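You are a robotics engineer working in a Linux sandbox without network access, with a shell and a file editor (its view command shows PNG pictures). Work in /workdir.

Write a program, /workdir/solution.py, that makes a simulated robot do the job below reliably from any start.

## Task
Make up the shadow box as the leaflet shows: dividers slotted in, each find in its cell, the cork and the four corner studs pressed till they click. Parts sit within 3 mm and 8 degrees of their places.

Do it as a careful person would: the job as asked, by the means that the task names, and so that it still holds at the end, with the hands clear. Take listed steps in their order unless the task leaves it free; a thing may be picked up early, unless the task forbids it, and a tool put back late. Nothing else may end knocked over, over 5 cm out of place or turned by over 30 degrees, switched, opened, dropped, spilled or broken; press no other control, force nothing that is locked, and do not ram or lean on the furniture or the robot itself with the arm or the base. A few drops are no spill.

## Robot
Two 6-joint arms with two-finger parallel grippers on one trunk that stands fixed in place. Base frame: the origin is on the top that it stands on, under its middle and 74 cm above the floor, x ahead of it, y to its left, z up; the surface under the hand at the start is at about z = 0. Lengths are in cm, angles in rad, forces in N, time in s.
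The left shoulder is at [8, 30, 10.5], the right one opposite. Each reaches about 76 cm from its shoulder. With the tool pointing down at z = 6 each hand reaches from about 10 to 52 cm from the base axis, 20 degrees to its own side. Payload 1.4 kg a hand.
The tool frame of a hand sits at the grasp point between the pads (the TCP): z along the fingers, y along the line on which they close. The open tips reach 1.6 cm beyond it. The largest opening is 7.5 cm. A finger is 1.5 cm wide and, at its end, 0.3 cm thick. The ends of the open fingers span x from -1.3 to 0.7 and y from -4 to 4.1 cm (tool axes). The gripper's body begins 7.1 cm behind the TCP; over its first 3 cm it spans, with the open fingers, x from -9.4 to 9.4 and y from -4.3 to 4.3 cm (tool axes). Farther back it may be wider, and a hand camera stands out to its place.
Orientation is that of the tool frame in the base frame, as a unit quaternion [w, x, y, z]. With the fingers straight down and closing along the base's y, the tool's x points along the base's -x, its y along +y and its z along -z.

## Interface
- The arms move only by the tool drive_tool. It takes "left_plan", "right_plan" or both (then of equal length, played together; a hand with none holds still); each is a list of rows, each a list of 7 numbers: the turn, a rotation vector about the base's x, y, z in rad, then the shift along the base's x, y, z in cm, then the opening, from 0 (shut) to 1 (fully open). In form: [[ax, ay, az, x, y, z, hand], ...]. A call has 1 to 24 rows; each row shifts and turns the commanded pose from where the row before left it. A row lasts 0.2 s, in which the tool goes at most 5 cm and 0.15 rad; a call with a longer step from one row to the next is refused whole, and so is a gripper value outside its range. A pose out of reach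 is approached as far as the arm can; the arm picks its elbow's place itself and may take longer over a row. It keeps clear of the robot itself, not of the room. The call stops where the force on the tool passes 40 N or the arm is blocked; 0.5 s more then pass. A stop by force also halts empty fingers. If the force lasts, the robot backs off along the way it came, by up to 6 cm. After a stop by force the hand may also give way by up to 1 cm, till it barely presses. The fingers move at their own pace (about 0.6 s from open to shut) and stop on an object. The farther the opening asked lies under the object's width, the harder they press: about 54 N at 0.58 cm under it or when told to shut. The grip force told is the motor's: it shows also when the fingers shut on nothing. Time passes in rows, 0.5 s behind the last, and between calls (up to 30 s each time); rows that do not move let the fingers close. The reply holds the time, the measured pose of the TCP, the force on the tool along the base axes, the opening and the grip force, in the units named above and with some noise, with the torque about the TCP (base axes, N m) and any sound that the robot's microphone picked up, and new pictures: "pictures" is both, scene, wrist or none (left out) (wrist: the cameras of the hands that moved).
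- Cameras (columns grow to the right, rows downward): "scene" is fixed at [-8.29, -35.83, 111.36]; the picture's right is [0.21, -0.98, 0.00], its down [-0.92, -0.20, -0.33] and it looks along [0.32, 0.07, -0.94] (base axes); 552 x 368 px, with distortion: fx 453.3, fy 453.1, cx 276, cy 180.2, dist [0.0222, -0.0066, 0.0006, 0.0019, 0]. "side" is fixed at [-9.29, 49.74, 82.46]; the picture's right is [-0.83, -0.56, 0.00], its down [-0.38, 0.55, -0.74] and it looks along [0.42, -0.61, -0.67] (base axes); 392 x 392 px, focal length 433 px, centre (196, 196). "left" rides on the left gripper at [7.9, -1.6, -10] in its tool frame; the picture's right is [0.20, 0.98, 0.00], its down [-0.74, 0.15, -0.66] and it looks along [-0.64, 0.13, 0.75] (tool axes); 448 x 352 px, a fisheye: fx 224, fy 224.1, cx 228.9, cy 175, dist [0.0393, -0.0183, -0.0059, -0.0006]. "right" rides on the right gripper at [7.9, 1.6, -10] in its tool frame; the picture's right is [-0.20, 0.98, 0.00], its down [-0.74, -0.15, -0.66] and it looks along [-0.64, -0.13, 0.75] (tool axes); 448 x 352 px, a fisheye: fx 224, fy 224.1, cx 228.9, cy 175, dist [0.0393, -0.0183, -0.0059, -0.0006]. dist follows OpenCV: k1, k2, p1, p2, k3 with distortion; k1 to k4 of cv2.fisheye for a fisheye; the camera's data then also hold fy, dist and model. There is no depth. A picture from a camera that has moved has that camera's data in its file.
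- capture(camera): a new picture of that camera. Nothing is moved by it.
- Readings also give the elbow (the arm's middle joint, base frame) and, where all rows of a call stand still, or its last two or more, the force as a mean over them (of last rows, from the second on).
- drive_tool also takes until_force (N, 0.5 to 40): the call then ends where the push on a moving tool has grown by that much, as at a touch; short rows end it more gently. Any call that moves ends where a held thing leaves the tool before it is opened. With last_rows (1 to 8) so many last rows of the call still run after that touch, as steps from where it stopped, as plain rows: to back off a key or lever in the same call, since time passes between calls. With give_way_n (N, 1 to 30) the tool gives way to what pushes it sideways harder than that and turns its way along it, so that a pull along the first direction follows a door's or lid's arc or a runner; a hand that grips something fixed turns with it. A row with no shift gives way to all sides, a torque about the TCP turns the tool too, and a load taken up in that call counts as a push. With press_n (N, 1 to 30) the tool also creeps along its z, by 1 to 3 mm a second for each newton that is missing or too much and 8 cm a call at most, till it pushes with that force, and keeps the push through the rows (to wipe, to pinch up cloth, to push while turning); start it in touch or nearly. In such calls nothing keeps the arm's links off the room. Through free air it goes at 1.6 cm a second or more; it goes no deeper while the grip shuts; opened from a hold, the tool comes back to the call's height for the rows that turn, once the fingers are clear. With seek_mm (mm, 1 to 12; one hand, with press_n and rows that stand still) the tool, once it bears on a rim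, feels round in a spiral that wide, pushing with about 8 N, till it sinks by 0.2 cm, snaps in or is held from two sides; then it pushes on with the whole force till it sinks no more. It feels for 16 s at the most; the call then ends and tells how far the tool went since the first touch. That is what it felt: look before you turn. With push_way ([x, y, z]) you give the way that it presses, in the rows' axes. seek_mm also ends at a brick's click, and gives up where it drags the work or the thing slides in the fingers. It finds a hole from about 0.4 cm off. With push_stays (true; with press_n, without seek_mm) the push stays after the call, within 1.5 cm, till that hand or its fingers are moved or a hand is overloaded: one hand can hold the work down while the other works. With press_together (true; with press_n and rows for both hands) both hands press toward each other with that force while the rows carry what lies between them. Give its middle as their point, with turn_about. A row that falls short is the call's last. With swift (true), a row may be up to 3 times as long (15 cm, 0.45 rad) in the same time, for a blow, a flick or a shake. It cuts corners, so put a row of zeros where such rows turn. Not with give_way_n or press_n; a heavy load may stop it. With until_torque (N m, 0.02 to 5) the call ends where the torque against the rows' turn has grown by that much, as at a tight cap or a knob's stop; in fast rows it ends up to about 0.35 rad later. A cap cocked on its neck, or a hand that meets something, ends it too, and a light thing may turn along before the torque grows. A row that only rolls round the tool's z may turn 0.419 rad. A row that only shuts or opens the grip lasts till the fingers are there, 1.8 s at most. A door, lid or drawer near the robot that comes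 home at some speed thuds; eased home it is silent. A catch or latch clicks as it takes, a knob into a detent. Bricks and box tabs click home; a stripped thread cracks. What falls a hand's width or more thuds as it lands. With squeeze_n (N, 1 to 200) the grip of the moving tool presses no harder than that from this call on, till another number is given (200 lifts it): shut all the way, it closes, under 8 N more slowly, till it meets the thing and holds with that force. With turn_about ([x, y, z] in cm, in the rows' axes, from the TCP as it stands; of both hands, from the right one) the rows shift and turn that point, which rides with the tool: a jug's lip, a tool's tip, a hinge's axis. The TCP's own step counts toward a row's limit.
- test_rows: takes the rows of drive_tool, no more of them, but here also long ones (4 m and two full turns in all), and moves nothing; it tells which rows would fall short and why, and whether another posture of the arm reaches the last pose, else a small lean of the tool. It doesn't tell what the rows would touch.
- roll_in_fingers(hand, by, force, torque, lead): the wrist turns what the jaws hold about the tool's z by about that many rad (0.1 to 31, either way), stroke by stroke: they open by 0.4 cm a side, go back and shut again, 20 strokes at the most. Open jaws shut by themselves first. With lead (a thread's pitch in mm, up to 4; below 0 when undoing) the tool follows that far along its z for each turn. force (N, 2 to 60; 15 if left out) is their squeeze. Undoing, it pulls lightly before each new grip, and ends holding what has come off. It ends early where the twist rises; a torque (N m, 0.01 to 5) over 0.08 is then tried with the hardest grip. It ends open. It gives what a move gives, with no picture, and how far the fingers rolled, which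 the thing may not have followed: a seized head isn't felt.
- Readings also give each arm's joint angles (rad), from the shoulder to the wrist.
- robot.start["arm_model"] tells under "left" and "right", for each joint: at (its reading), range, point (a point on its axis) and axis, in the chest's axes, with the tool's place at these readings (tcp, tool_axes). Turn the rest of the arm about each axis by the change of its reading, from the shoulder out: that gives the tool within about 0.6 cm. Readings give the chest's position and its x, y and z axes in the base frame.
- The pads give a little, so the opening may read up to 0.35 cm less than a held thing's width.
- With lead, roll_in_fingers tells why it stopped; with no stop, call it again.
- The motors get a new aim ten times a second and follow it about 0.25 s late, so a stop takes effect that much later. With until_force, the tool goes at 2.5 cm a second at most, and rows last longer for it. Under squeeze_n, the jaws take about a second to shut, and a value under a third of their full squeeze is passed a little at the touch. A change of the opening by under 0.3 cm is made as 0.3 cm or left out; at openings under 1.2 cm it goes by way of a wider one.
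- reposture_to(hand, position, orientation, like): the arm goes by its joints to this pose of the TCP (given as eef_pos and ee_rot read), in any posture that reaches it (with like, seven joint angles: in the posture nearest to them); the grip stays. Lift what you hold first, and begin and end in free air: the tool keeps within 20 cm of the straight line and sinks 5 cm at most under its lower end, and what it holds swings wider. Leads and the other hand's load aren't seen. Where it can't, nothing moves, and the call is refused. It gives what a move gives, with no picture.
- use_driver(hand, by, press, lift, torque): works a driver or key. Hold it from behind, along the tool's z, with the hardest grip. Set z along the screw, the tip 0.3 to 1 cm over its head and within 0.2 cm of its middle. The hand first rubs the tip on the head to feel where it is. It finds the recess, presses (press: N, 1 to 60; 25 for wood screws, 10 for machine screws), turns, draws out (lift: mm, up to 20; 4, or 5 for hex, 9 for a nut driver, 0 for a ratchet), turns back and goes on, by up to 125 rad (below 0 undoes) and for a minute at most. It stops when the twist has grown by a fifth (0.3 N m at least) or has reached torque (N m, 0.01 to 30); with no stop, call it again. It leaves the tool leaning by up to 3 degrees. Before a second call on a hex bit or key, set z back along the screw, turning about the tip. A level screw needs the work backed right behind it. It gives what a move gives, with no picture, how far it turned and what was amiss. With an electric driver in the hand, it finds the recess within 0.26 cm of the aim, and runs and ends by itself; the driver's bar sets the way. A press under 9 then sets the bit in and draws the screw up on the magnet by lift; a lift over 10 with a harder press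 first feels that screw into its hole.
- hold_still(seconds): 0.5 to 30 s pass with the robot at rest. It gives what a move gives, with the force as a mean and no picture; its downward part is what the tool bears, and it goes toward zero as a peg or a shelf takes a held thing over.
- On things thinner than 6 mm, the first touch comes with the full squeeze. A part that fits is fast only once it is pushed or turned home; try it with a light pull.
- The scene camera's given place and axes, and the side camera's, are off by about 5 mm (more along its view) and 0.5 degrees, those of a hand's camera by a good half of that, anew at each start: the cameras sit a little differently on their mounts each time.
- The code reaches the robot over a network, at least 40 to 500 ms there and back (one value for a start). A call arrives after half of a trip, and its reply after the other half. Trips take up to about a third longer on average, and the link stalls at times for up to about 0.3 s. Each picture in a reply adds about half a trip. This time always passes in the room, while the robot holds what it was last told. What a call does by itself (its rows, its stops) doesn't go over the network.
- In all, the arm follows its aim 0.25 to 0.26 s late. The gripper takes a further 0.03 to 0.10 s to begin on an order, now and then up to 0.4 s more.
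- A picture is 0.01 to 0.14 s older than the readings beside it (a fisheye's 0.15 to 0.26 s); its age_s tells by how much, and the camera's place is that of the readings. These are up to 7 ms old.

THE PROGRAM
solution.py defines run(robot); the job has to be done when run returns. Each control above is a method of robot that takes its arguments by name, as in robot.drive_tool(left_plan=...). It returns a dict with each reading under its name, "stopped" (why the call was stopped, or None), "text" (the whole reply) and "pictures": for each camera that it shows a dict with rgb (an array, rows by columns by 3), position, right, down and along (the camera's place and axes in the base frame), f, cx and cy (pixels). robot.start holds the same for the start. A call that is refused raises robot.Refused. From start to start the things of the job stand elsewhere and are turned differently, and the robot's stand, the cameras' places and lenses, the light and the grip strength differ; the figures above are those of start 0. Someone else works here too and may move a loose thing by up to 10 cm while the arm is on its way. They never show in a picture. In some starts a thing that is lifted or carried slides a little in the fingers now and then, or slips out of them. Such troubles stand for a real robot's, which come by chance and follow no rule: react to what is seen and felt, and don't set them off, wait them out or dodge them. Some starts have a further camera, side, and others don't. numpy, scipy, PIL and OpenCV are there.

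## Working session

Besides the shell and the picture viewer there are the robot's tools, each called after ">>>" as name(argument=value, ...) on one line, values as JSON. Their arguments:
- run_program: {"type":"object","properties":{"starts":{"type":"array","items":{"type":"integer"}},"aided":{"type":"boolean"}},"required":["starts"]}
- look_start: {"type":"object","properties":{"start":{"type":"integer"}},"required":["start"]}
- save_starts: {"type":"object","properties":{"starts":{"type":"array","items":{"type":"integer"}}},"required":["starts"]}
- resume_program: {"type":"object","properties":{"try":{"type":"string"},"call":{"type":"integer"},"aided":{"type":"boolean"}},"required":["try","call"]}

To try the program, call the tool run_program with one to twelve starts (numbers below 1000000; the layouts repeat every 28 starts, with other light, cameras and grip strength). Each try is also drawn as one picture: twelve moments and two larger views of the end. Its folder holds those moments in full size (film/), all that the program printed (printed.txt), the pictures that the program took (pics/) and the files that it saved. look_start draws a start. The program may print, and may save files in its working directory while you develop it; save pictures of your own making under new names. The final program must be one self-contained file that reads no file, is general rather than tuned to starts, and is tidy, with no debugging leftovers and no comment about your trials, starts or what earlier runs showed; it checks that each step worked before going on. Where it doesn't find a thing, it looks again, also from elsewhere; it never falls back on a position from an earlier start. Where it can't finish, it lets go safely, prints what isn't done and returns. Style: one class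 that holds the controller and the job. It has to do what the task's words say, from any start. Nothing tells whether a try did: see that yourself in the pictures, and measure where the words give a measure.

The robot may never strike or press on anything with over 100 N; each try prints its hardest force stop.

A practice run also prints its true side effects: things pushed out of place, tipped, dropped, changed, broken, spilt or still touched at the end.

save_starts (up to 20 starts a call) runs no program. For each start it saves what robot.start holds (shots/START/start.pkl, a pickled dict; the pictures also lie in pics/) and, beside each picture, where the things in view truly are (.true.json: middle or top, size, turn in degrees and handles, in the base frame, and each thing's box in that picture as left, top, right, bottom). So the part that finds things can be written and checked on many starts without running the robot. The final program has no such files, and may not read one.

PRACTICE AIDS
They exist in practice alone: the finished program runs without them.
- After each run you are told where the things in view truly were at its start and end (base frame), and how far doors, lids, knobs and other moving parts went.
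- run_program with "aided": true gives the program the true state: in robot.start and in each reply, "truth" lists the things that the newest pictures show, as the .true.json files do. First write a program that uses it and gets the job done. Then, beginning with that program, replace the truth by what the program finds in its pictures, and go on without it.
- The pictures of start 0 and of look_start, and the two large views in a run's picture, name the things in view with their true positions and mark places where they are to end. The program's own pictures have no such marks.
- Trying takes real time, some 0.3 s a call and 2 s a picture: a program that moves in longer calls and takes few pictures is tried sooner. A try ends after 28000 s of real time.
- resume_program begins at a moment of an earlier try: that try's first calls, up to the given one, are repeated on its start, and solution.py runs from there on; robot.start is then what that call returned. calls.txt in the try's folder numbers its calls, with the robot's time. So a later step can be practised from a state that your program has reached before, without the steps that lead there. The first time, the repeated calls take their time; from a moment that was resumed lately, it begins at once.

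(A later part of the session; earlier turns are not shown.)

```bash
cd /workdir; cat src/m_job.py
```

```text
# ------------------------------------------------------------------------------------ the controller

# The calibration state: per arm ten joint errors and the camera's [shift, turn] on its mount; then the box.
ERRORS = {"left": slice(0, 10), "right": slice(16, 26)}
MOUNT = {"left": slice(10, 16), "right": slice(26, 32)}
BOX_STATE = slice(32, 36)  # x, y, yaw, z
STATE_SPREAD = np.array(([0.03] * 6 + [0.015] * 4 + [0.2, 0.2, 0.45] + [0.005] * 3) * 2 + [1.5, 1.5, 0.06, 0.05])
ARM_NOISE = np.array([0.05] * 3 + [0.003] * 3)  # what the arm's model leaves unexplained, at the tool
CLEAR_HEIGHT = 5.2  # above everything that lies on the table
PARKED_HEIGHT = 40  # the least height of a parked tool
CARRY_HEIGHT = 5.9  # of a carried part's bottom
TAPS = [(0, 0), (0, 0), (0.07, 0), (-0.07, 0), (0, 0.07), (0, -0.07), (0.14, 0), (-0.14, 0), (0.09, 0.09), (-0.09, -0.09),
        (0.09, -0.09), (-0.09, 0.09)]  # where to try a seat, along the fingers' width and across it
BERTH = np.array([0, 2.0, 0, 0, 0])  # the clearances wanted on the way; the leaflet slides off at a touch
UNREACHABLE = 100  # the cost of a stance that can't be taken
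GLIMPSED, FOUND = 0.3, 0.5  # the least ratings of a part seen from afar and from near by


def cheapest(plans):
    return min(filter(None, plans), key=lambda plan: plan.cost, default=None)


class ShadowBoxJob:
    """Controls the two arms and does the job."""

    def __init__(self, robot):
        self.robot, self.reply = robot, robot.start
        self.aim = {hand: self.reading(hand) for hand in HANDS}
        self.grip = {hand: min(FULL_OPENING, self.reply[hand + "_opening"]) for hand in HANDS}
        self.state, self.covariance = np.zeros(len(STATE_SPREAD)), np.diag(STATE_SPREAD ** 2)
        self.lag = {hand: np.zeros(6) for hand in HANDS}  # how far the joints come to rest short of their aim
        self.held = None  # the part in the fingers, its hand and its pose in the tool's axes
        self.lenses = {hand: lens_of(self.reply["pictures"][hand]) for hand in HANDS}
        self.views = []  # the latest pictures of all the table
        self.parts = [Record(kind=kind, pose=None, seat=None, confirmed=False) for kind in KINDS for _ in kind.goals]
        self.shunned = []  # (hand, joint angles, price) of stances that didn't work
        self.stances = {}  # those worked out for the plan in the making
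        self.mirages = []  # (kind, spot) where a part seemed to be and wasn't
        self.leaflet = self.table = self.rack = None

    # ---- where things are

    def reading(self, hand):
        return pose_from_reading(self.reply[hand + "_eef_pos"], self.reply[hand + "_ee_rot"])

    def angles(self, hand):
        """The joint angles by the motors, worked out from the finer reading of the tool's pose."""
        q = joints_for(hand, self.reading(hand))
        return np.delete(self.reply[hand + "_joint angles"], 2) if q is None else q

    def links(self, hand, q=None, state=None):
        q, state = self.angles(hand) if q is None else q, self.state if state is None else state
        return forward(hand, q + joint_errors(state[ERRORS[hand]], q))

    def tool(self, hand, q=None, state=None):
        """The true pose of the tool."""
        return self.links(hand, q, state)[3]

    def mount(self, hand, state=None):
        """The camera's pose in the tool's axes."""
        return nudged(CAMERA[hand], (self.state if state is None else state)[MOUNT[hand]])

    def camera(self, hand, q=None, state=None):
        return self.tool(hand, q, state) @ self.mount(hand, state)

    def box(self, state=None):
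        return flat_pose(*(self.state if state is None else state)[BOX_STATE])

    def filled_box(self):
        contents = [(part.kind.solid, part.seat) for part in self.parts if part.seat is not None]
        return model(BOX.cones, BOX.blocks, [BOX.lines], contents=contents)

    def angles_for(self, hand, T):
        """The motor angles that truly bring the tool to this pose, or None."""
        q = joints_for(hand, T)
        if q is None:
            return None
        errors = self.state[ERRORS[hand]]
        return q - joint_errors(errors, q - joint_errors(errors, q))

    def place_of(self, part):
        """Where a part stands, loose or in the box; None while it is held or not found."""
        return part.pose if part.seat is None else self.box() @ part.seat

    def in_box(self, where):
        return (abs(offset(self.box(), where)[:2]) < (BOX_LENGTH, BOX_WIDTH)).all()

    def obstacles(self, but=None):
        """The models and poses of what lies on the table."""
        found = [(BOX, self.box()), (RACK, self.rack), (FEET, np.eye(4))]
        found += [(part.kind.solid, self.place_of(part)) for part in self.parts if part is not but]
        return [(solid, where) for solid, where in found if where is not None]

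    def gap_to_things(self, points, but=None):
        """Each point's distance from the nearest thing on the table, up to a few cm."""
        gaps = np.full(len(points), 6.0)
        for solid, where in self.obstacles(but):
            local = apply(inverse(where), points)
            if norm(local, axis=1).min() < solid.reach + 6:
                gaps = np.minimum(gaps, distance_to(solid, local))
        return gaps

    def clearances(self, hand, q, other_q=None, loaded=True):
        """The arm's least distances from the robot's body, the leaflet, the table's edge, the other arm and things below."""
        links = self.links(hand, q)
        arm = link_spheres(links)
        spheres = np.vstack([arm, finger_spheres(links)])
        low = arm[arm[:, 2] - arm[:, 3] < CLEAR_HEIGHT]
        body = (body_gaps(links) + 2 * (np.arange(len(FIXED_SPHERES) + 5) >= len(FIXED_SPHERES))).min()
        if loaded and self.held and self.held.hand == hand:
            load = apply(links[3] @ self.held.pose, np.c_[np.linspace(-1, 1, 7) * self.held.part.kind.radius, np.zeros((7, 2))])
            spheres = np.vstack([spheres, np.c_[load + (0, 0, 1), np.ones(7)]])
            low = np.vstack([low, np.c_[load, np.full(7, 0.6)][load[:, 2] < CLEAR_HEIGHT]])
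            body = min(body, sphere_gaps(spheres[-7:], FIXED_SPHERES).min())
        centres, radii = spheres[:, :3], spheres[:, 3]
        return np.array([body, (leaflet_gap(apply(inverse(self.leaflet), centres)) - radii).min() - 1.6,
                         ((self.table[:, 2] - centres[:, :2] @ self.table[:, :2].T).min(1) - radii).min(),
                         sphere_gaps(spheres, link_spheres(self.links(OTHER[hand], other_q))).min() - 1,
                         (np.minimum(low[:, 2], self.gap_to_things(low[:, :3])) - low[:, 3]).min() if len(low) else 6])

    # ---- moving

    def rows_through(self, hand, poses, step=4.9, turn_step=0.148):
        """The rows that lead from the hand's aim through these poses of its readings, and its aims before and after each.

        The rows are rounded as the robot takes them, each making up for the one before.
        """
        rows, aims = [], [self.aim[hand]]
        for T in poses:
            count = int(max(norm(turn_of(T @ inverse(aims[-1]))) / turn_step, norm(T[:3, 3] - aims[-1][:3, 3]) / step)) + 1
            for left in range(count, 0, -1):
                aim = aims[-1]
                turn, shift = (turn_of(T @ inverse(aim)) / left).round(4), ((T[:3, 3] - aim[:3, 3]) / left).round(2)
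                rows.append([*turn.tolist(), *shift.tolist(), self.grip[hand] / FULL_OPENING])
                aims.append(pose(aim[:3, 3] + shift, turn) @ shifted(aim, -aim[:3, 3]))
        return rows, aims

    def drive(self, hand, poses=(), grip=None, still=0, step=4.9, picture=False, **options):
        """Command the tool through these poses of its readings, at most step a row. Tells whether all rows ran."""
        self.grip[hand] = self.grip[hand] if grip is None else float(np.clip(grip, 0, FULL_OPENING))
        rows, aims = self.rows_through(hand, poses, step)
        rows += [[0.0] * 6 + [self.grip[hand] / FULL_OPENING]] * max(still, not rows)
        for first in range(0, len(rows), 24):
            shown = {"pictures": "wrist"} if picture and first + 24 >= len(rows) else {}
            self.reply = self.robot.drive_tool(**{hand + "_plan": rows[first:first + 24]}, **shown, **options)
            if self.held and "snap" in self.reply["text"]:
                self.held.clicked = True
            short = re.search(r"out of reach\D*(\d+)", self.reply["text"])
            if self.reply["stopped"] or short:
                by_rows = step < 1 and not self.reply["stopped"]
                self.aim[hand] = aims[:first + int(short[1])][-1] if by_rows else self.reading(hand)
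                return False
        self.aim[hand] = aims[-1]
        return True

    def in_reach(self, hand, path):
        """Whether the robot would take the arm through these joint angles."""
        some = [path[i] for i in np.unique(np.linspace(0, len(path) - 1, 24).round().astype(int))]
        rows, _ = self.rows_through(hand, [forward(hand, q)[3] for q in some], np.inf, np.inf)
        return "fall short" not in self.robot.test_rows(**{hand + "_plan": rows})["text"]

    def leg(self, hand, start, goal):
        """Joint angles, one set a row, that lead from start to goal with the tool's height changing evenly."""
        ends = [forward(hand, q)[3] for q in (start, goal)]
        probes = [forward(hand, start + (goal - start) * share)[3] for share in np.linspace(0, 1, 7)]
        steps = np.array([offset(a, b) for a, b in zip(probes, probes[1:])])
        count = int(6 * max(norm(steps[:, :3], axis=1).max() / 4, norm(steps[:, 3:], axis=1).max() / 0.14)) + 1
        shares = np.clip((np.arange(count + 1) + 0.5) / count, 0, 1)
        path = []
        for share in shares[:-1]:
            q = start + (goal - start) * share
            T = forward(hand, q)[3]
            dip = ends[0][2, 3] + (ends[1][2, 3] - ends[0][2, 3]) * share - T[2, 3]
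            lifted = joints_for(hand, raised(T, dip)) if dip > 0 and T[2, 3] < 16 else q
            path.append(lifted if joint_margin(lifted) > 0.01 else q)
        return path + [goal]

    def route(self, hand, start, goal, onward):
        """A clear path between two sets of joint angles, drawn in toward the shoulder where need be, or None."""
        def drawn_in(q, roll):
            return np.array([q[0], -0.12, 1.85, 1.41, np.pi / 2, roll])

        def is_clear(q, berth):
            """Whether the arm is no nearer to anything than it has to be at the ends."""
            place = forward(hand, q)[3][:3, 3]
            needed = np.min([berth, *[gaps + 0.15 * berth * norm(place - end) for gaps, end in ends]], 0)
            return (self.clearances(hand, q) > needed - 0.3).all()

        ends = [(self.clearances(hand, q), forward(hand, q)[3][:3, 3]) for q in (start, goal)]
        middle = (start + goal) / 2
        detours = ([], [drawn_in(middle, middle[5])], [drawn_in(start, start[5])], [drawn_in(goal, goal[5])],
                   [drawn_in(start, start[5]), drawn_in(goal, goal[5])],
                   [np.r_[start[0], 0.1, 1.6, 1.2, np.pi / 2, start[5]], np.r_[goal[0], 0.1, 1.6, 1.2, np.pi / 2, goal[5]]])
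        for berth in (BERTH, 0 * BERTH):
            for stops in detours:
                corners = [start, *stops, goal]
                path = [q for a, b in zip(corners, corners[1:]) for q in self.leg(hand, a, b)]
                if all(is_clear(q, berth) for q in path) and self.in_reach(hand, [*path, *onward]):
                    return path
        return None

    def travel(self, hand, goal, onward=(), grip=None, **options):
        """Take the arm through free air to these joint angles, if it can go on to those onward. Tells whether it got there."""
        if grip is not None and grip < self.grip[hand] - 0.3:
            self.drive(hand, grip=grip)
        path = self.route(hand, self.angles(hand), goal, onward)
        return path is not None and self.drive(hand, [forward(hand, q)[3] for q in path], grip, **options)

    def park(self, hand):
        """Fold the arm up out of the other's way."""
        if self.reading(hand)[2, 3] > PARKED_HEIGHT:
            return True
        return any(self.clearances(hand, q).min() > 0 and self.travel(hand, q)
                   for q in (PARKED + [azimuth, 0, 0, 0, 0, 0] for azimuth in (-0.3, 0, 0.4, -0.8)))

    def give(self, hand, q):
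        """How far each joint gives way to a newton that pushes the fingertips up."""
        _, slope = linearised(lambda angles: apply(self.tool(hand, angles), (0, 0, TIP))[2:], q)
        return slope[0] / JOINT_STIFFNESS

    def glide(self, hand, T, push=0.0, **options):
        """Move straight to a true pose of the tool, allowing for the joints' lag, and aim beyond it to push down there."""
        q = self.angles_for(hand, T)
        return q is not None and self.drive(hand, [forward(hand, q + self.lag[hand] - push * self.give(hand, q))[3]], **options)

    def settle(self, hand, T, tolerance, lever=0.0, upright=0.6, run_up=0.8):
        """Bring the tool to a true pose within tolerance, also at lever from it; a miss in height counts by upright.

        The joints' friction leaves them short by an amount that depends on their way, so each try comes down
        on the pose in the same way, with every joint moving, and corrects the aim by what the last one missed.
        """
        goal, above = self.angles_for(hand, T), self.angles_for(hand, raised(T, run_up))
        if goal is None or above is None:
            return False
        way = np.where(above - goal < -0.003, -1, 1) * np.maximum(abs(above - goal), 0.014)
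        for attempt in range(5):
            aim = goal + self.lag[hand]
            if not self.drive(hand, [forward(hand, aim + way * share)[3] for share in (1, 1, 0.45, 0)], still=2):
                if self.reply["stopped"]:
                    return False
                self.drive(hand, [forward(hand, aim)[3]], still=2)
                return norm(offset(T, self.tool(hand))[:3]) < 0.5 + tolerance
            here = self.tool(hand)
            miss = norm([*(here[:3, 3] - T[:3, 3]) * (1, 1, upright), lever * turn_of(here @ inverse(T))[2]])
            if self.reply[hand + "_force"][2] > 10 and miss > tolerance:
                break
            self.lag[hand] = np.clip(self.lag[hand] + (goal - self.angles(hand)) * (0.7 if attempt > 1 else 1), -0.03, 0.03)
            if miss < (tolerance * (1 + attempt / 4) if attempt < 4 else 0.5 + tolerance):
                return True
        self.lag[hand] = np.zeros(6)
        return False

    # ---- looking

    def view_of(self, name, picture):
        """A picture with what is needed to measure in it."""
        hand = name if name in HANDS else None
        view = Record(hand=hand, image=picture["rgb"].astype(np.float32), lens=lens_of(picture), gripper=None)
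        view.tones = colours(view.image)
        if hand:
            view.q = self.angles(hand)
            view.camera = self.camera(hand)
            view.gripper = inverse(self.mount(hand)), self.reply[hand + "_opening"]
        else:
            view.camera = pose_from_axes(picture["position"], [picture[axis] for axis in ("right", "down", "along")])
        arms = [link_spheres(self.links(side))[~HAND_SPHERES | (side != hand)] for side in HANDS]
        view.clear = clear_pixels(view.lens, view.camera, np.vstack([FIXED_SPHERES, *arms]), view.gripper)
        return view

    def look(self, name):
        """A new picture, or the one that came with the last move."""
        pictures = self.reply.get("pictures") or {}
        picture = pictures.pop(name, None) or self.robot.capture(camera=name)["pictures"][name]
        return self.view_of(name, picture)

    def look_from(self, hand, q, grip=None, onward=()):
        """A picture from these joint angles, or None. At rest in free air, an aim that has strayed is set right."""
        if not self.travel(hand, q, onward, grip=grip, still=2, picture=True):
            return None
        strayed = offset(self.aim[hand], self.reading(hand))
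        if norm(strayed[:3]) > 0.8 or norm(strayed[3:]) > 0.04:
            self.aim[hand] = self.reading(hand)
        return self.look(hand)

    def viewpoints(self, hand, heights):
        """Joint angles all round the arm from which its camera looks down on the table."""
        found = []
        side = -1 if hand == "left" else 1
        for azimuth in np.arange(-90, 106, 15) * DEG * side:
            for radius in (22, 29, 36, 42):
                place = SHOULDER[hand][:2] + radius * np.array([np.cos(azimuth), np.sin(azimuth)])
                for yaw, lean in ((0, 0), (-50, -10), (50, -10), (-95, -20), (95, -20)):
                    options = (self.angles_for(hand, tool_pose((*place, z), azimuth + yaw * DEG, lean * DEG)) for z in heights)
                    q = next((q for q in options if joint_margin(q) > 0.07), None)
                    if q is not None and self.clearances(hand, q).min() > 1.6 and guard_gap(q, FULL_OPENING) > 1:
                        found.append(q)
        return found

    def shows(self, camera, view, points):
        """How well a camera at this pose, masked like the view, shows each point: 0 (not) to 1 (near, from above)."""
        local = apply(inverse(camera), points)
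        distance = norm(local, axis=1)
        visible = sample(view.clear, project(view.lens, local)[None])[0] > 200
        return visible * np.clip((camera[2, 3] / distance - 0.5) * 4, 0, 1) * np.clip((55 - distance) / 15, 0, 1)

    def blank_view(self, hand, opening=FULL_OPENING):
        """The lens of a hand's camera and what the gripper leaves of its picture."""
        lens = self.lenses[hand]
        return Record(lens=lens, clear=clear_pixels(lens, np.eye(4), np.empty((0, 4)), (inverse(self.mount(hand)), opening)))

    def sweep(self, centre=None):
        """Picture all the table that the arms reach, or the part of it round a place. Returns the views."""
        spots = GRID[::3, ::3].reshape(-1, 2)
        spots = np.c_[spots, np.zeros(len(spots))]
        nearest = np.min([norm(spots[:, :2] - SHOULDER[hand][:2], axis=1) for hand in HANDS], 0)
        behind = apply(inverse(self.leaflet), spots)
        spots = spots[(nearest > 8) & (nearest < 64) & (spots[:, 0] > -4) & (behind[:, 0] < np.where(abs(behind[:, 1]) < 21, 0, 14))
                      & ((self.table[:, 2] - spots[:, :2] @ self.table[:, :2].T).min(1) > 5)]
        if centre is not None:
            spots = spots[norm(spots[:, :2] - centre[:2, 3], axis=1) < 14]
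        options = []
        for hand in HANDS:
            blank = self.blank_view(hand)
            options += [(hand, q, self.shows(self.camera(hand, q), blank, spots)) for q in self.viewpoints(hand, (14.5, 13, 11))]
        wanted, chosen = np.ones(len(spots)), []
        while options and len(chosen) < 14:
            best = max(options, key=lambda option: option[2] @ wanted)
            if best[2] @ wanted < min(10, len(spots) / 20):
                break
            chosen.append(best)
            wanted *= 1 - 0.9 * best[2]
        lower_first = sorted(HANDS, key=lambda hand: self.reading(hand)[2, 3] > PARKED_HEIGHT)
        return [view for hand in lower_first for view in self.tour(hand, [q for side, q, _ in chosen if side == hand])]

    def tour(self, hand, stops):
        """Pictures from each of these joint angles, the nearest first."""
        views, stops = [], list(stops)
        if stops:
            self.park(OTHER[hand])
        while stops:
            stops.sort(key=lambda q: norm(q - self.angles(hand)))
            views.append(self.look_from(hand, stops.pop(0), FULL_OPENING))
        return [view for view in views if view]

    # ---- calibration

    def learn(self, clues):
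        self.state, self.covariance = estimate(self.state, self.covariance, clues, self.state)

    def finger_clue(self, hand):
        """Where the camera sits on its mount, from the open fingers, which stand still in its pictures."""
        views = [view for view in self.views if view.hand == hand and view.gripper[1] > FULL_OPENING - 0.1]
        image = np.median([view.image for view in views], 0)
        steady = Record(image=image, lens=views[0].lens, clear=np.full(image.shape[:2], 255, np.uint8))
        found = fit(steady, OPEN_FINGERS, inverse(CAMERA[hand]), [0.3] * 3 + [0.005] * 3, (8, 6, 4, 3, 2, 1.5))
        trust = found.information * (found.share > 0.6)
        return lambda state: offset(found.pose, inverse(self.mount(hand, state))), trust

    def fit_box(self, view, others=(), flipped=False):
        """Fit the box in a hand's picture. The result also holds the clue that this gives on the state."""
        def expected(state):
            return inverse(self.camera(view.hand, view.q, state)) @ self.box(state)

        guess = expected(self.state)
        _, J = linearised(lambda state: offset(guess, expected(state)), self.state)
        from_tool = inverse(self.tool(view.hand, view.q)) @ self.box()
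        _, K = linearised(lambda step: offset(from_tool, nudged(np.eye(4), step) @ from_tool), np.zeros(6))
        noise = K @ np.diag(ARM_NOISE ** 2) @ K.T
        spread = J @ self.covariance @ J.T + noise
        doubt = np.sqrt(np.trace(spread[:3, :3]) + 100 * np.trace(spread[3:, 3:]))
        guess, fits = guess @ flat_pose(0, 0, np.pi * flipped), []
        solid = self.filled_box()
        draws = np.random.default_rng(0).multivariate_normal(np.zeros(6), spread, int(6 * np.sqrt(spread[2, 2]))) * 1.3
        for step in [np.zeros(6), *draws, *-draws]:
            starts = scan(view, solid, nudged(guess, step), min(11, 2 * doubt), np.arange(-10, 11, 2.5) * DEG, 0.4) if doubt > 0.5 else []
            fits += [fit(view, solid, guess, spread * 4, (8, 8, 6, 6, 5, 4, 3, 2, 1.5), start, others)
                     for start in starts[:2 if fits else 1 + round(doubt)] or [guess]]
            found = max(fits, key=lambda each: each.count * each.share)
            if found.share > 0.55 or doubt < 1.5:
                break
        trust = np.linalg.inv(np.linalg.inv(found.information + 1e-3 * np.eye(6)) * 4 + noise)
        found.clue = lambda state: offset(found.pose, expected(state)), trust
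        found.good = found.share > 0.55 and found.count > 70
        return found

    def box_views(self, hand, count):
        """Joint angles, unlike each other, from which the hand's camera sees much of the box."""
        points = apply(self.box(), CELL_POINTS)
        blank = self.blank_view(hand)
        options = [(self.shows(camera, blank, points).mean() * min(1.0, 26 / norm(camera[:3, 3] - points.mean(0))), q)
                   for q in self.viewpoints(hand, (9, 7.5)) for camera in [self.camera(hand, q)]]
        chosen = []
        while options and len(chosen) < count:
            chosen.append(max(options, key=lambda o: o[0] * min([1.5] + [norm(o[1] - q) for q in chosen]) ** 0.5)[1])
        return chosen

    def calibrate(self, close):
        """Work out each arm's errors and the box's pose from pictures of the fingers and of the box, close ones first.

        Tells whether the box stood still from the first close view to the last and both hands saw it well.
        """
        box = find_box(close)
        mean, covariance = np.r_[np.zeros(BOX_STATE.start), box[:2, 3], yaw_of(box), 0], np.diag(STATE_SPREAD ** 2)
        fingers = [self.finger_clue(hand) for hand in HANDS]
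        self.state, self.covariance = estimate(mean, covariance, fingers, mean)
        if sum(self.fit_box(view, flipped=True).count - self.fit_box(view).count for view in self.best_of_box(close)[:4]) > 0:
            mean[BOX_STATE][2] += np.pi
            self.state[BOX_STATE][2] += np.pi
        clues = {}
        for view in self.best_of_box(close) * 2 + self.best_of_box([view for view in self.views if view.hand]):
            found = None if id(view) in clues else self.fit_box(view)
            if found and found.good and (any(view is each for each in close) or surprise(found.clue, self.state) < 150):
                clues[id(view)] = found.clue
                self.state, self.covariance = estimate(mean, covariance, fingers + list(clues.values()), self.state)
        for view in self.views:
            if view.hand:
                view.camera = self.camera(view.hand, view.q)
        agreeing = [id(view) in clues and surprise(clues[id(view)], self.state) < 60 for view in close]
        return agreeing[0] and agreeing[-1] and {view.hand for view, good in zip(close, agreeing) if good} == set(HANDS)

    def best_of_box(self, views):
        """The views that show a fair part of the box, the best first."""
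        points = apply(self.box(), CELL_POINTS)
        rated = [(self.shows(view.camera, view, points).mean(), view) for view in views]
        return [view for share, view in sorted(rated, key=lambda pair: -pair[0]) if share > 0.2]

    def map_room(self):
        self.leaflet = find_leaflet(self.views)
        self.table = table_edge(self.views)

    def survey(self):
        """Find the leaflet, the table, the box and the parts, and calibrate both arms."""
        self.views = [self.look(name) for name in list(self.reply["pictures"])]
        self.map_room()
        box = find_box(self.views)
        self.state[BOX_STATE] = *box[:2, 3], yaw_of(box), 0
        self.views += self.sweep()
        box = find_box(self.views)
        self.state[BOX_STATE] = *box[:2, 3], yaw_of(box), 0
        for _ in range(3):
            right, left = (self.box_views(hand, 4) for hand in ("right", "left"))
            close = self.tour("right", right[:1]) + self.tour("right", right[1:]) + self.tour("left", left) + self.tour("right", right[:1])
            self.views += close
            if self.calibrate(close):
                break
        self.map_room()
        self.views = [view for view in self.views if view.hand]
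        self.rack = find_rack(self.views, self.open_table(GRID, 4))
        self.take_stock(self.views)
```

```bash
cd /workdir; cat src/o_plan.py src/p_pick.py src/r_work.py
```

```text
    # ---- planning

    def stance(self, hand, part, where, grip):
        """The best way for the hand to stand at a part at this pose, spun as the part allows, or None.

        The hand comes from straight above or, where the robot's body is in the way, slantwise along the fingers' width.
        """
        kind, in_box, options = part.kind, self.in_box(where), []
        blank = self.blank_view(hand, grip.width) if in_box else None
        for spin in kind.spins:
            T = where @ spin @ grip.pose
            low = self.angles_for(hand, raised(T, -0.3))
            slack = guard_gap(low, grip.width + 1.3) if joint_margin(low) > 0.04 else -1
            for lead in (0, 3, -3) if slack > -0.5 else ():
                lift = np.array([lead * T[1, 1], -lead * T[0, 1], CARRY_HEIGHT - where[2, 3]])
                high = self.angles_for(hand, shifted(T, lift + (0, 0, 0.3)))
                margin = min(joint_margin(low), joint_margin(high))
                least = min(slack, guard_gap(high, grip.width + 1.3)) if margin > 0.04 else -1
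                if least > -0.5:
                    cost = 0.06 / margin + 0.15 * low[5] ** 2 + 0.5 * (low[4] - np.pi / 2) ** 2 + 3 * max(0.0, 1.5 - least) ** 2
                    cost += 0.1 * abs(lead) + sum(price for side, q, price in self.shunned if side == hand and norm(q - low) < 0.3)
                    if in_box:
                        cost += 0.3 / (0.03 + self.shows(T @ self.mount(hand), blank, apply(self.box(), CELL_POINTS)).mean())
                    options.append(Record(cost=cost, spin=spin, low=T, lift=lift, ends=(low, high), tight=least < 1.5))
                if in_box or kind.racked or self.held or least > 1.2 or (margin <= 0.04 and slack > 3):
                    break
        best = None
        for option in sorted(options, key=lambda each: each.cost):
            if option.cost > (best.cost if best else UNREACHABLE):
                break
            room = min(self.clearances(hand, q, PARKED, loaded=False).min() for q in option.ends)
            if room > 0.2:
                self.fit_fingers(option, part, grip, in_box)
                option.cost += max(0.0, 1.5 - room) + (0 if in_box else 3 * self.hidden_share(hand, option.low, kind, where))
                if kind.pressed and in_box:
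                    give = self.give(hand, option.ends[0])
                    room = guard_gap(option.ends[0] - 22 * give, grip.width)
                    option.cost += 25 * max(0.0, 18 * norm(give) - 0.2) + 3 * max(0.0, 0.5 - room) ** 2
                best = cheapest([best, option.cost < UNREACHABLE and option])
        return best

    def fit_fingers(self, stance, part, grip, in_box):
        """Give a stance the opening that best keeps the fingers off other things, and add what that costs."""
        choices = []
        for spare, price in ((2.0, 3 * stance.tight), (1.3, 0.2), (0.8, 0.6)):
            fingers = apply(stance.low, finger_cloud(grip.width + spare))
            if stance.lift[:2].any():
                fingers = np.vstack([fingers + stance.lift * share for share in (0, 0.2, 0.4)])
            gap = self.gap_to_things(fingers, part).min()
            choices.append((price + 3 * max(0.0, 0.45 - gap) if gap > (0.05 if in_box else 0.2) else UNREACHABLE, grip.width + spare))
            if gap > 0.45 and price < 1:
                break
        stance.cost, stance.opening = stance.cost + min(choices)[0], min(choices)[1]

    def hidden_share(self, hand, T, kind, where):
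        """How much of a part the box hides from the camera of a tool at this pose."""
        back = inverse(self.box())
        return hides(BOX, (back @ T @ self.mount(hand))[:3, 3], apply(back @ where, kind.face[::3] * (1, 1, 0.7))).mean()

    def known_stance(self, hand, part, where, grip):
        key = hand, id(part), where.tobytes(), id(grip)
        if key not in self.stances:
            self.stances[key] = self.stance(hand, part, where, grip)
        return self.stances[key]

    def plans_between(self, part, source, targets, hands=HANDS):
        """The best plan that takes a part from the source pose to one of the target poses with one hand, or None."""
        best = None
        for grip in GRIPS[part.kind.name]:
            if best and best.cost < grip.price + 1.5:
                break
            for hand in hands:
                pick = self.known_stance(hand, part, source, grip)
                if pick and not (best and best.cost < grip.price + pick.cost + 0.3):
                    for index, target in enumerate(targets):
                        put = self.known_stance(hand, part, target, grip)
                        best = cheapest([best, put and Record(
                            cost=grip.price + pick.cost + put.cost, part=part, hand=hand, pick=pick, width=grip.width,
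                            grip=pick.spin @ grip.pose, index=index, target=target, seat=None)])
        return best

    def free_seats(self, kind):
        return [seat for seat in kind.goals if not any(part.seat is seat for part in self.parts)]

    def direct_plan(self, part, source):
        seats = self.free_seats(part.kind)
        plan = self.plans_between(part, source, [self.box() @ seat for seat in seats])
        if plan:
            plan.seat = seats[plan.index]
        return plan

    def free_spots(self, part):
        """Spots (x, y) on the table with room for the part and the fingers."""
        spots = GRID[::2, ::2].reshape(-1, 2)
        spots = spots[self.open_table(spots, part.kind.radius + 2.5)]
        return spots[self.gap_to_things(np.c_[spots, np.full(len(spots), 0.25)], part) > min(5.9, part.kind.radius + 2.5)]

    def relay_plan(self, part):
        """A plan that sets a part down on the table where it can be taken on to its seat, or None."""
        kind, seat, spots = part.kind, self.box() @ self.free_seats(part.kind)[0], self.free_spots(part)
        options, plans = [], []
        for first in HANDS:
            for second in HANDS:
                ends = ((first, part.pose), (second, seat))
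                reaches = [norm(where[:2, 3] - SHOULDER[hand][:2]) for hand, where in ends]
                strain = sum((np.maximum(reach - 42, 0) / 4) ** 2 + (norm(spots - SHOULDER[hand][:2], axis=1) - np.clip(reach, 28, 40)) ** 2 / 30
                             for (hand, _), reach in zip(ends, reaches))
                options += [(strain[i], first, spots[i]) for i in np.argsort(strain)[:12] if max(reaches) < 68]
        for _, hand, spot in sorted(options, key=lambda option: option[0]):
            for yaw in np.arange(0, kind.period, np.pi / 4) if kind.period > 1 else [0]:
                where = flat_pose(*spot, yaw)
                plan = self.plans_between(part, part.pose, [where], [hand])
                onward = plan and self.direct_plan(part, where)
                if onward:
                    plan.cost += onward.cost + 1
                    plans.append(plan)
            if len(plans) > 8 or any(plan.cost < 7 for plan in plans):
                break
        return cheapest(plans)

    def plan_for(self, parts):
        """The best next move for one of these parts of one kind."""
        self.stances.clear()
        plan = cheapest(self.direct_plan(part, part.pose) for part in parts)
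        return plan if plan and plan.cost < 7 else cheapest([plan, *map(self.relay_plan, parts)])

    # ---- picking up

    def hover(self, hand, stance, grip=None):
        """Go above a stance and take a picture; None where the arm doesn't get there."""
        self.park(OTHER[hand])
        view = self.look_from(hand, self.angles_for(hand, shifted(stance.low, stance.lift)), grip, stance.ends[:1])
        if view is None and (self.held is None or self.holding()):
            self.shun(hand, stance, UNREACHABLE)
        return view

    def shun(self, hand, stance, price):
        """Make a stance that didn't work, and those like it, dearer."""
        self.shunned.append((hand, stance.ends[0], price))

    def approach(self, parts):
        """Plan the next move for one of these parts and go above it. Returns the plan with a picture, or None."""
        for _ in range(10):
            plan = self.plan_for(parts)
            if plan is None:
                break
            plan.view = self.hover(plan.hand, plan.pick, plan.pick.opening)
            if plan.view:
                return plan
        return None

    def sight(self, part, view):
        """Check in a near view that a part and its neighbours stand where they were seen. Tells whether the part does."""
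        seen = False
        for each in self.parts:
            if each.pose is not None and norm(each.pose[:2, 3] - part.pose[:2, 3]) < (7 if each.kind.radius < 3 else 0.1):
                found = self.measure(each, view, each.pose, 2.0, np.pi if each.kind.radius < 3 else 0.08)
                twins = [other.pose for other in self.parts if other.kind is each.kind and other is not each and other.pose is not None]
                if found.rating > FOUND and all(norm(twin[:2, 3] - found.place[:2, 3]) > 1 for twin in twins):
                    each.pose = levelled(found.place, found.place[2, 3] if each.kind.racked else each.pose[2, 3])
                    seen |= each is part
        return seen

    def feel_table(self, hand, T):
        """Let the fingers or what they hold down on the table, expected at tool pose T. Returns how much higher it lies, or None."""
        if not self.settle(hand, raised(T, 1.1), 0.3):
            return None
        for depth in (0.55, 1.0, 1.45):
            moved = self.glide(hand, raised(T, -depth), step=0.5, still=1, picture=True)
            height = self.tool(hand)[2, 3] - T[2, 3]
            if height + depth > 0.3 or not moved:
                return height if moved or height < 0.3 else None
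        return None

    def rise(self, hand, lead=(0, 0), **options):
        """Go up, and aside by lead, till the fingers and what they hold are clear of what lies on the table."""
        T, height = shifted(self.tool(hand), (*lead, 0)), CARRY_HEIGHT
        lowest = (T @ self.held.pose)[2, 3] if self.held else apply(T, TIP_CORNERS)[:, 2].min()
        while lowest < height and joint_margin(self.angles_for(hand, raised(T, height - lowest))) < 0.01:
            T = shifted(T, np.r_[SHOULDER[hand][:2] - T[:2, 3], 0] * 0.01)
            height -= 0.05
        options = {"step": 1.6, **options}
        if lowest >= height or self.glide(hand, raised(T, height - lowest), **options):
            return True
        away = T[:2, 3] - min([(0, 0), *[SHOULDER[side][:2] for side in HANDS]], key=lambda foot: norm(T[:2, 3] - foot))
        return not self.reply["stopped"] and self.glide(hand, shifted(T, (*away * 2.5 / norm(away), height - lowest)), **options)

    def pick_up(self, plan):
        """From above the plan's part, take it in the fingers and lift it. Tells whether it is held."""
        hand, part, kind, planned = plan.hand, plan.part, plan.part.kind, plan.part.pose
        if not self.sight(part, plan.view):
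            self.shun(hand, plan.pick, 1)
            self.look_again(part, plan.view)
            return False
        where = part.pose = min((part.pose @ spin for spin in kind.spins), key=lambda T: abs(offset(planned, T)[5]))
        if self.gap_to_things(apply(where @ plan.grip, finger_cloud(plan.pick.opening)), part).min() < 0.1 - 0.1 * self.in_box(where) \
                or (abs(offset(planned, where)) > (1.5, 1.5, 1, 1, 1, 0.2)).any():
            return False
        where = self.straddle(plan, where)
        if where is not None and self.settle(hand, where @ plan.grip, 0.1, upright=1) and self.close_on(plan, where):
            part.pose = None
            self.rise(hand, plan.pick.lift[:2], step=0.9 if kind.racked else 1.6, still=1, picture=True)
            if self.holding():
                self.fit_held(self.look(hand))
            return self.holding()
        self.shun(hand, plan.pick, 2)
        self.drive(hand, grip=plan.pick.opening)
        self.rise(hand, plan.pick.lift[:2])
        return False

    def straddle(self, plan, where):
        """Bring the open fingers down beside a part seen at this pose. Returns its pose as felt and seen there, or None."""
        hand, part, kind = plan.hand, plan.part, plan.part.kind
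        by_touch = not kind.racked and not self.in_box(where)
        if by_touch:
            height = self.feel_table(hand, raised(where @ plan.grip, -kind.band[0]))
            if height is None:
                return None
            sight = plan.view.camera[:3, 3] - where[:3, 3]
            where = shifted(where, height * sight / sight[2])
        elif not self.settle(hand, raised(where @ plan.grip, 0.3), 0.15):
            return None
        found = self.measure(part, self.look(hand), where, 0.6 + 0.4 * by_touch, 0.05, 0.02 if by_touch else 0.1)
        if found.rating > GLIMPSED:
            where = levelled(found.place, (where if by_touch else found.place)[2, 3])
        between = abs(offset(self.tool(hand), where @ plan.grip)[1]) < (plan.pick.opening - plan.width) / 2 + 0.25
        return where if between and (found.rating > GLIMPSED or by_touch) else None

    def close_on(self, plan, where):
        """Shut the fingers on a part at this pose. Tells whether they hold something of its width."""
        hand, kind = plan.hand, plan.part.kind
        self.drive(hand, grip=0, still=2, squeeze_n=200 if kind.pressed or kind.racked else 25)
        ideal = inverse(plan.grip)
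        shift = (inverse(self.tool(hand)) @ where)[:3, 3] - ideal[:3, 3]
        self.held = Record(part=plan.part, hand=hand, width=plan.width, pose=shifted(ideal, shift * (1, 0, 1)),
                           doubt=0.0, taps=0, clicked=False)
        if not self.holding():
            self.held = None
        return self.held is not None

    def holding(self):
        width, opening = self.held.width, self.reply[self.held.hand + "_opening"]
        return max(0.1, width - 0.55) < opening < width + 0.3

    def lose(self):
        """Give up the part in the fingers, which has slipped out, and look for it below them."""
        hand, part = self.held.hand, self.held.part
        part.pose, self.held = levelled(self.tool(hand) @ self.held.pose), None
        self.rise(hand)
        self.drive(hand, grip=FULL_OPENING, still=2, squeeze_n=200, picture=True)
        self.look_again(part, self.look(hand))

    def look_again(self, part, view):
        """Find a part that isn't where it was expected: in this view, then in new ones round that place."""
        expected = part.pose
        if self.search([part], [view], expected) < FOUND and not self.search([part], [view, *self.sweep(expected)], expected):
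            self.mirages.append((part.kind, expected[:2, 3]))
            self.search([part], self.views)

    def look_everywhere(self):
        """Picture the table anew and look for all parts whose place isn't known."""
        self.views = self.sweep() or self.views
        self.take_stock(self.views)

    # ---- the job

    def check_seat(self, part, view, box):
        """Whether a picture, in which the box has this pose, shows a part in its seat."""
        kind, expected = part.kind, inverse(view.camera) @ box @ part.seat
        spread = [0.2, 0.2, 0.05, 0.03, 0.03, 0.1 if kind.period else 1e-4]
        found = fit(view, kind.solid, expected, spread, (4, 3, 2, 1.5), others=self.others_in(view, part))
        miss = offset(expected, found.pose)
        return found.share * (0.5 + 0.5 * looks_like(kind, view, found.pose)) > 0.55 and norm(miss[:2]) < 0.27 and abs(miss[5]) < 0.13

    def inspect(self, parts, hand):
        """Check by sight that parts sit in their seats, from several places if need be.

        A part that shows on the table instead counts as loose again.
        """
        def outlooks():
            yield self.look(hand)
            for side in (hand, OTHER[hand]):
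                self.park(OTHER[side])
                yield from filter(None, (self.look_from(side, q, FULL_OPENING) for q in self.box_views(side, 4)))

        views = []
        for view in outlooks():
            views.append(view)
            box = self.sight_box(view)
            for part in parts:
                part.confirmed = box is not None and self.check_seat(part, view, box)
            parts = [part for part in parts if not part.confirmed]
            if not parts:
                break
        for part in parts:
            seat, part.seat = part.seat, None
            if self.search([part], views, self.box() @ seat) < FOUND + 0.1:
                part.pose, part.seat = None, seat

    def install(self, kind):
        """Put all parts of a kind in their seats. Tells whether they are."""
        for _ in range(4 + 3 * len(kind.goals)):
            parts = [part for part in self.parts if part.kind is kind and part.seat is None]
            if not parts:
                return True
            plan = self.approach([part for part in parts if part.pose is not None])
            if plan is None:
                for part in parts:
                    part.pose = None
                self.shunned.clear()
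                self.look_everywhere()
            elif self.pick_up(plan):
                if plan.seat is None:
                    self.set_down(plan.target)
                elif self.deliver(plan.seat):
                    self.inspect([plan.part], plan.hand)
            if self.held and self.holding() and not self.set_down() and self.holding():
                return False
            if self.held:
                self.lose()
        return all(part.seat is not None for part in self.parts if part.kind is kind)

    def make_up(self):
        """Take the leaflet's steps in their order, as far as they work, and look the result over."""
        self.survey()
        for _ in range(2):
            if not all(self.install(kind) for kind in KINDS):
                return
            uppermost = {part.seat[:2].tobytes(): part for part in self.parts}
            self.inspect(list(uppermost.values()), min(HANDS, key=lambda hand: self.reading(hand)[2, 3]))
            if all(part.seat is not None for part in self.parts):
                return

    def wind_up(self):
        """Lower what is still held till it rests, let go of it, and take the hands away."""
        if self.held:
            hand = self.held.hand
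            for _ in range(40):
                before = self.tool(hand)
                if not self.glide(hand, raised(before, -0.8), step=0.4, still=1) or self.tool(hand)[2, 3] > before[2, 3] - 0.2:
                    break
            self.let_go(self.held.width + 1.5)
        for hand in sorted(HANDS, key=lambda side: self.reading(side)[2, 3]) if self.table is not None else ():
            self.rise(hand)
            self.park(hand)

    def report(self):
        missing = [part.kind.name for part in self.parts if part.seat is None]
        unseen = [part.kind.name for part in self.parts if part.seat is not None and not part.confirmed]
        if missing:
            print("Not done, not in the box:", ", ".join(missing))
        if unseen:
            print("Put in, but not seen to sit right:", ", ".join(unseen))
        if not missing and not unseen:
            print("The shadow box is made up.")


def run(robot):
    job = ShadowBoxJob(robot)
    for stage in (job.make_up, job.wind_up):
        try:
            stage()
        except (robot.Refused, ArithmeticError, LookupError, TypeError, ValueError) as error:
            print("Had to stop:", repr(error))
    job.report()
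```

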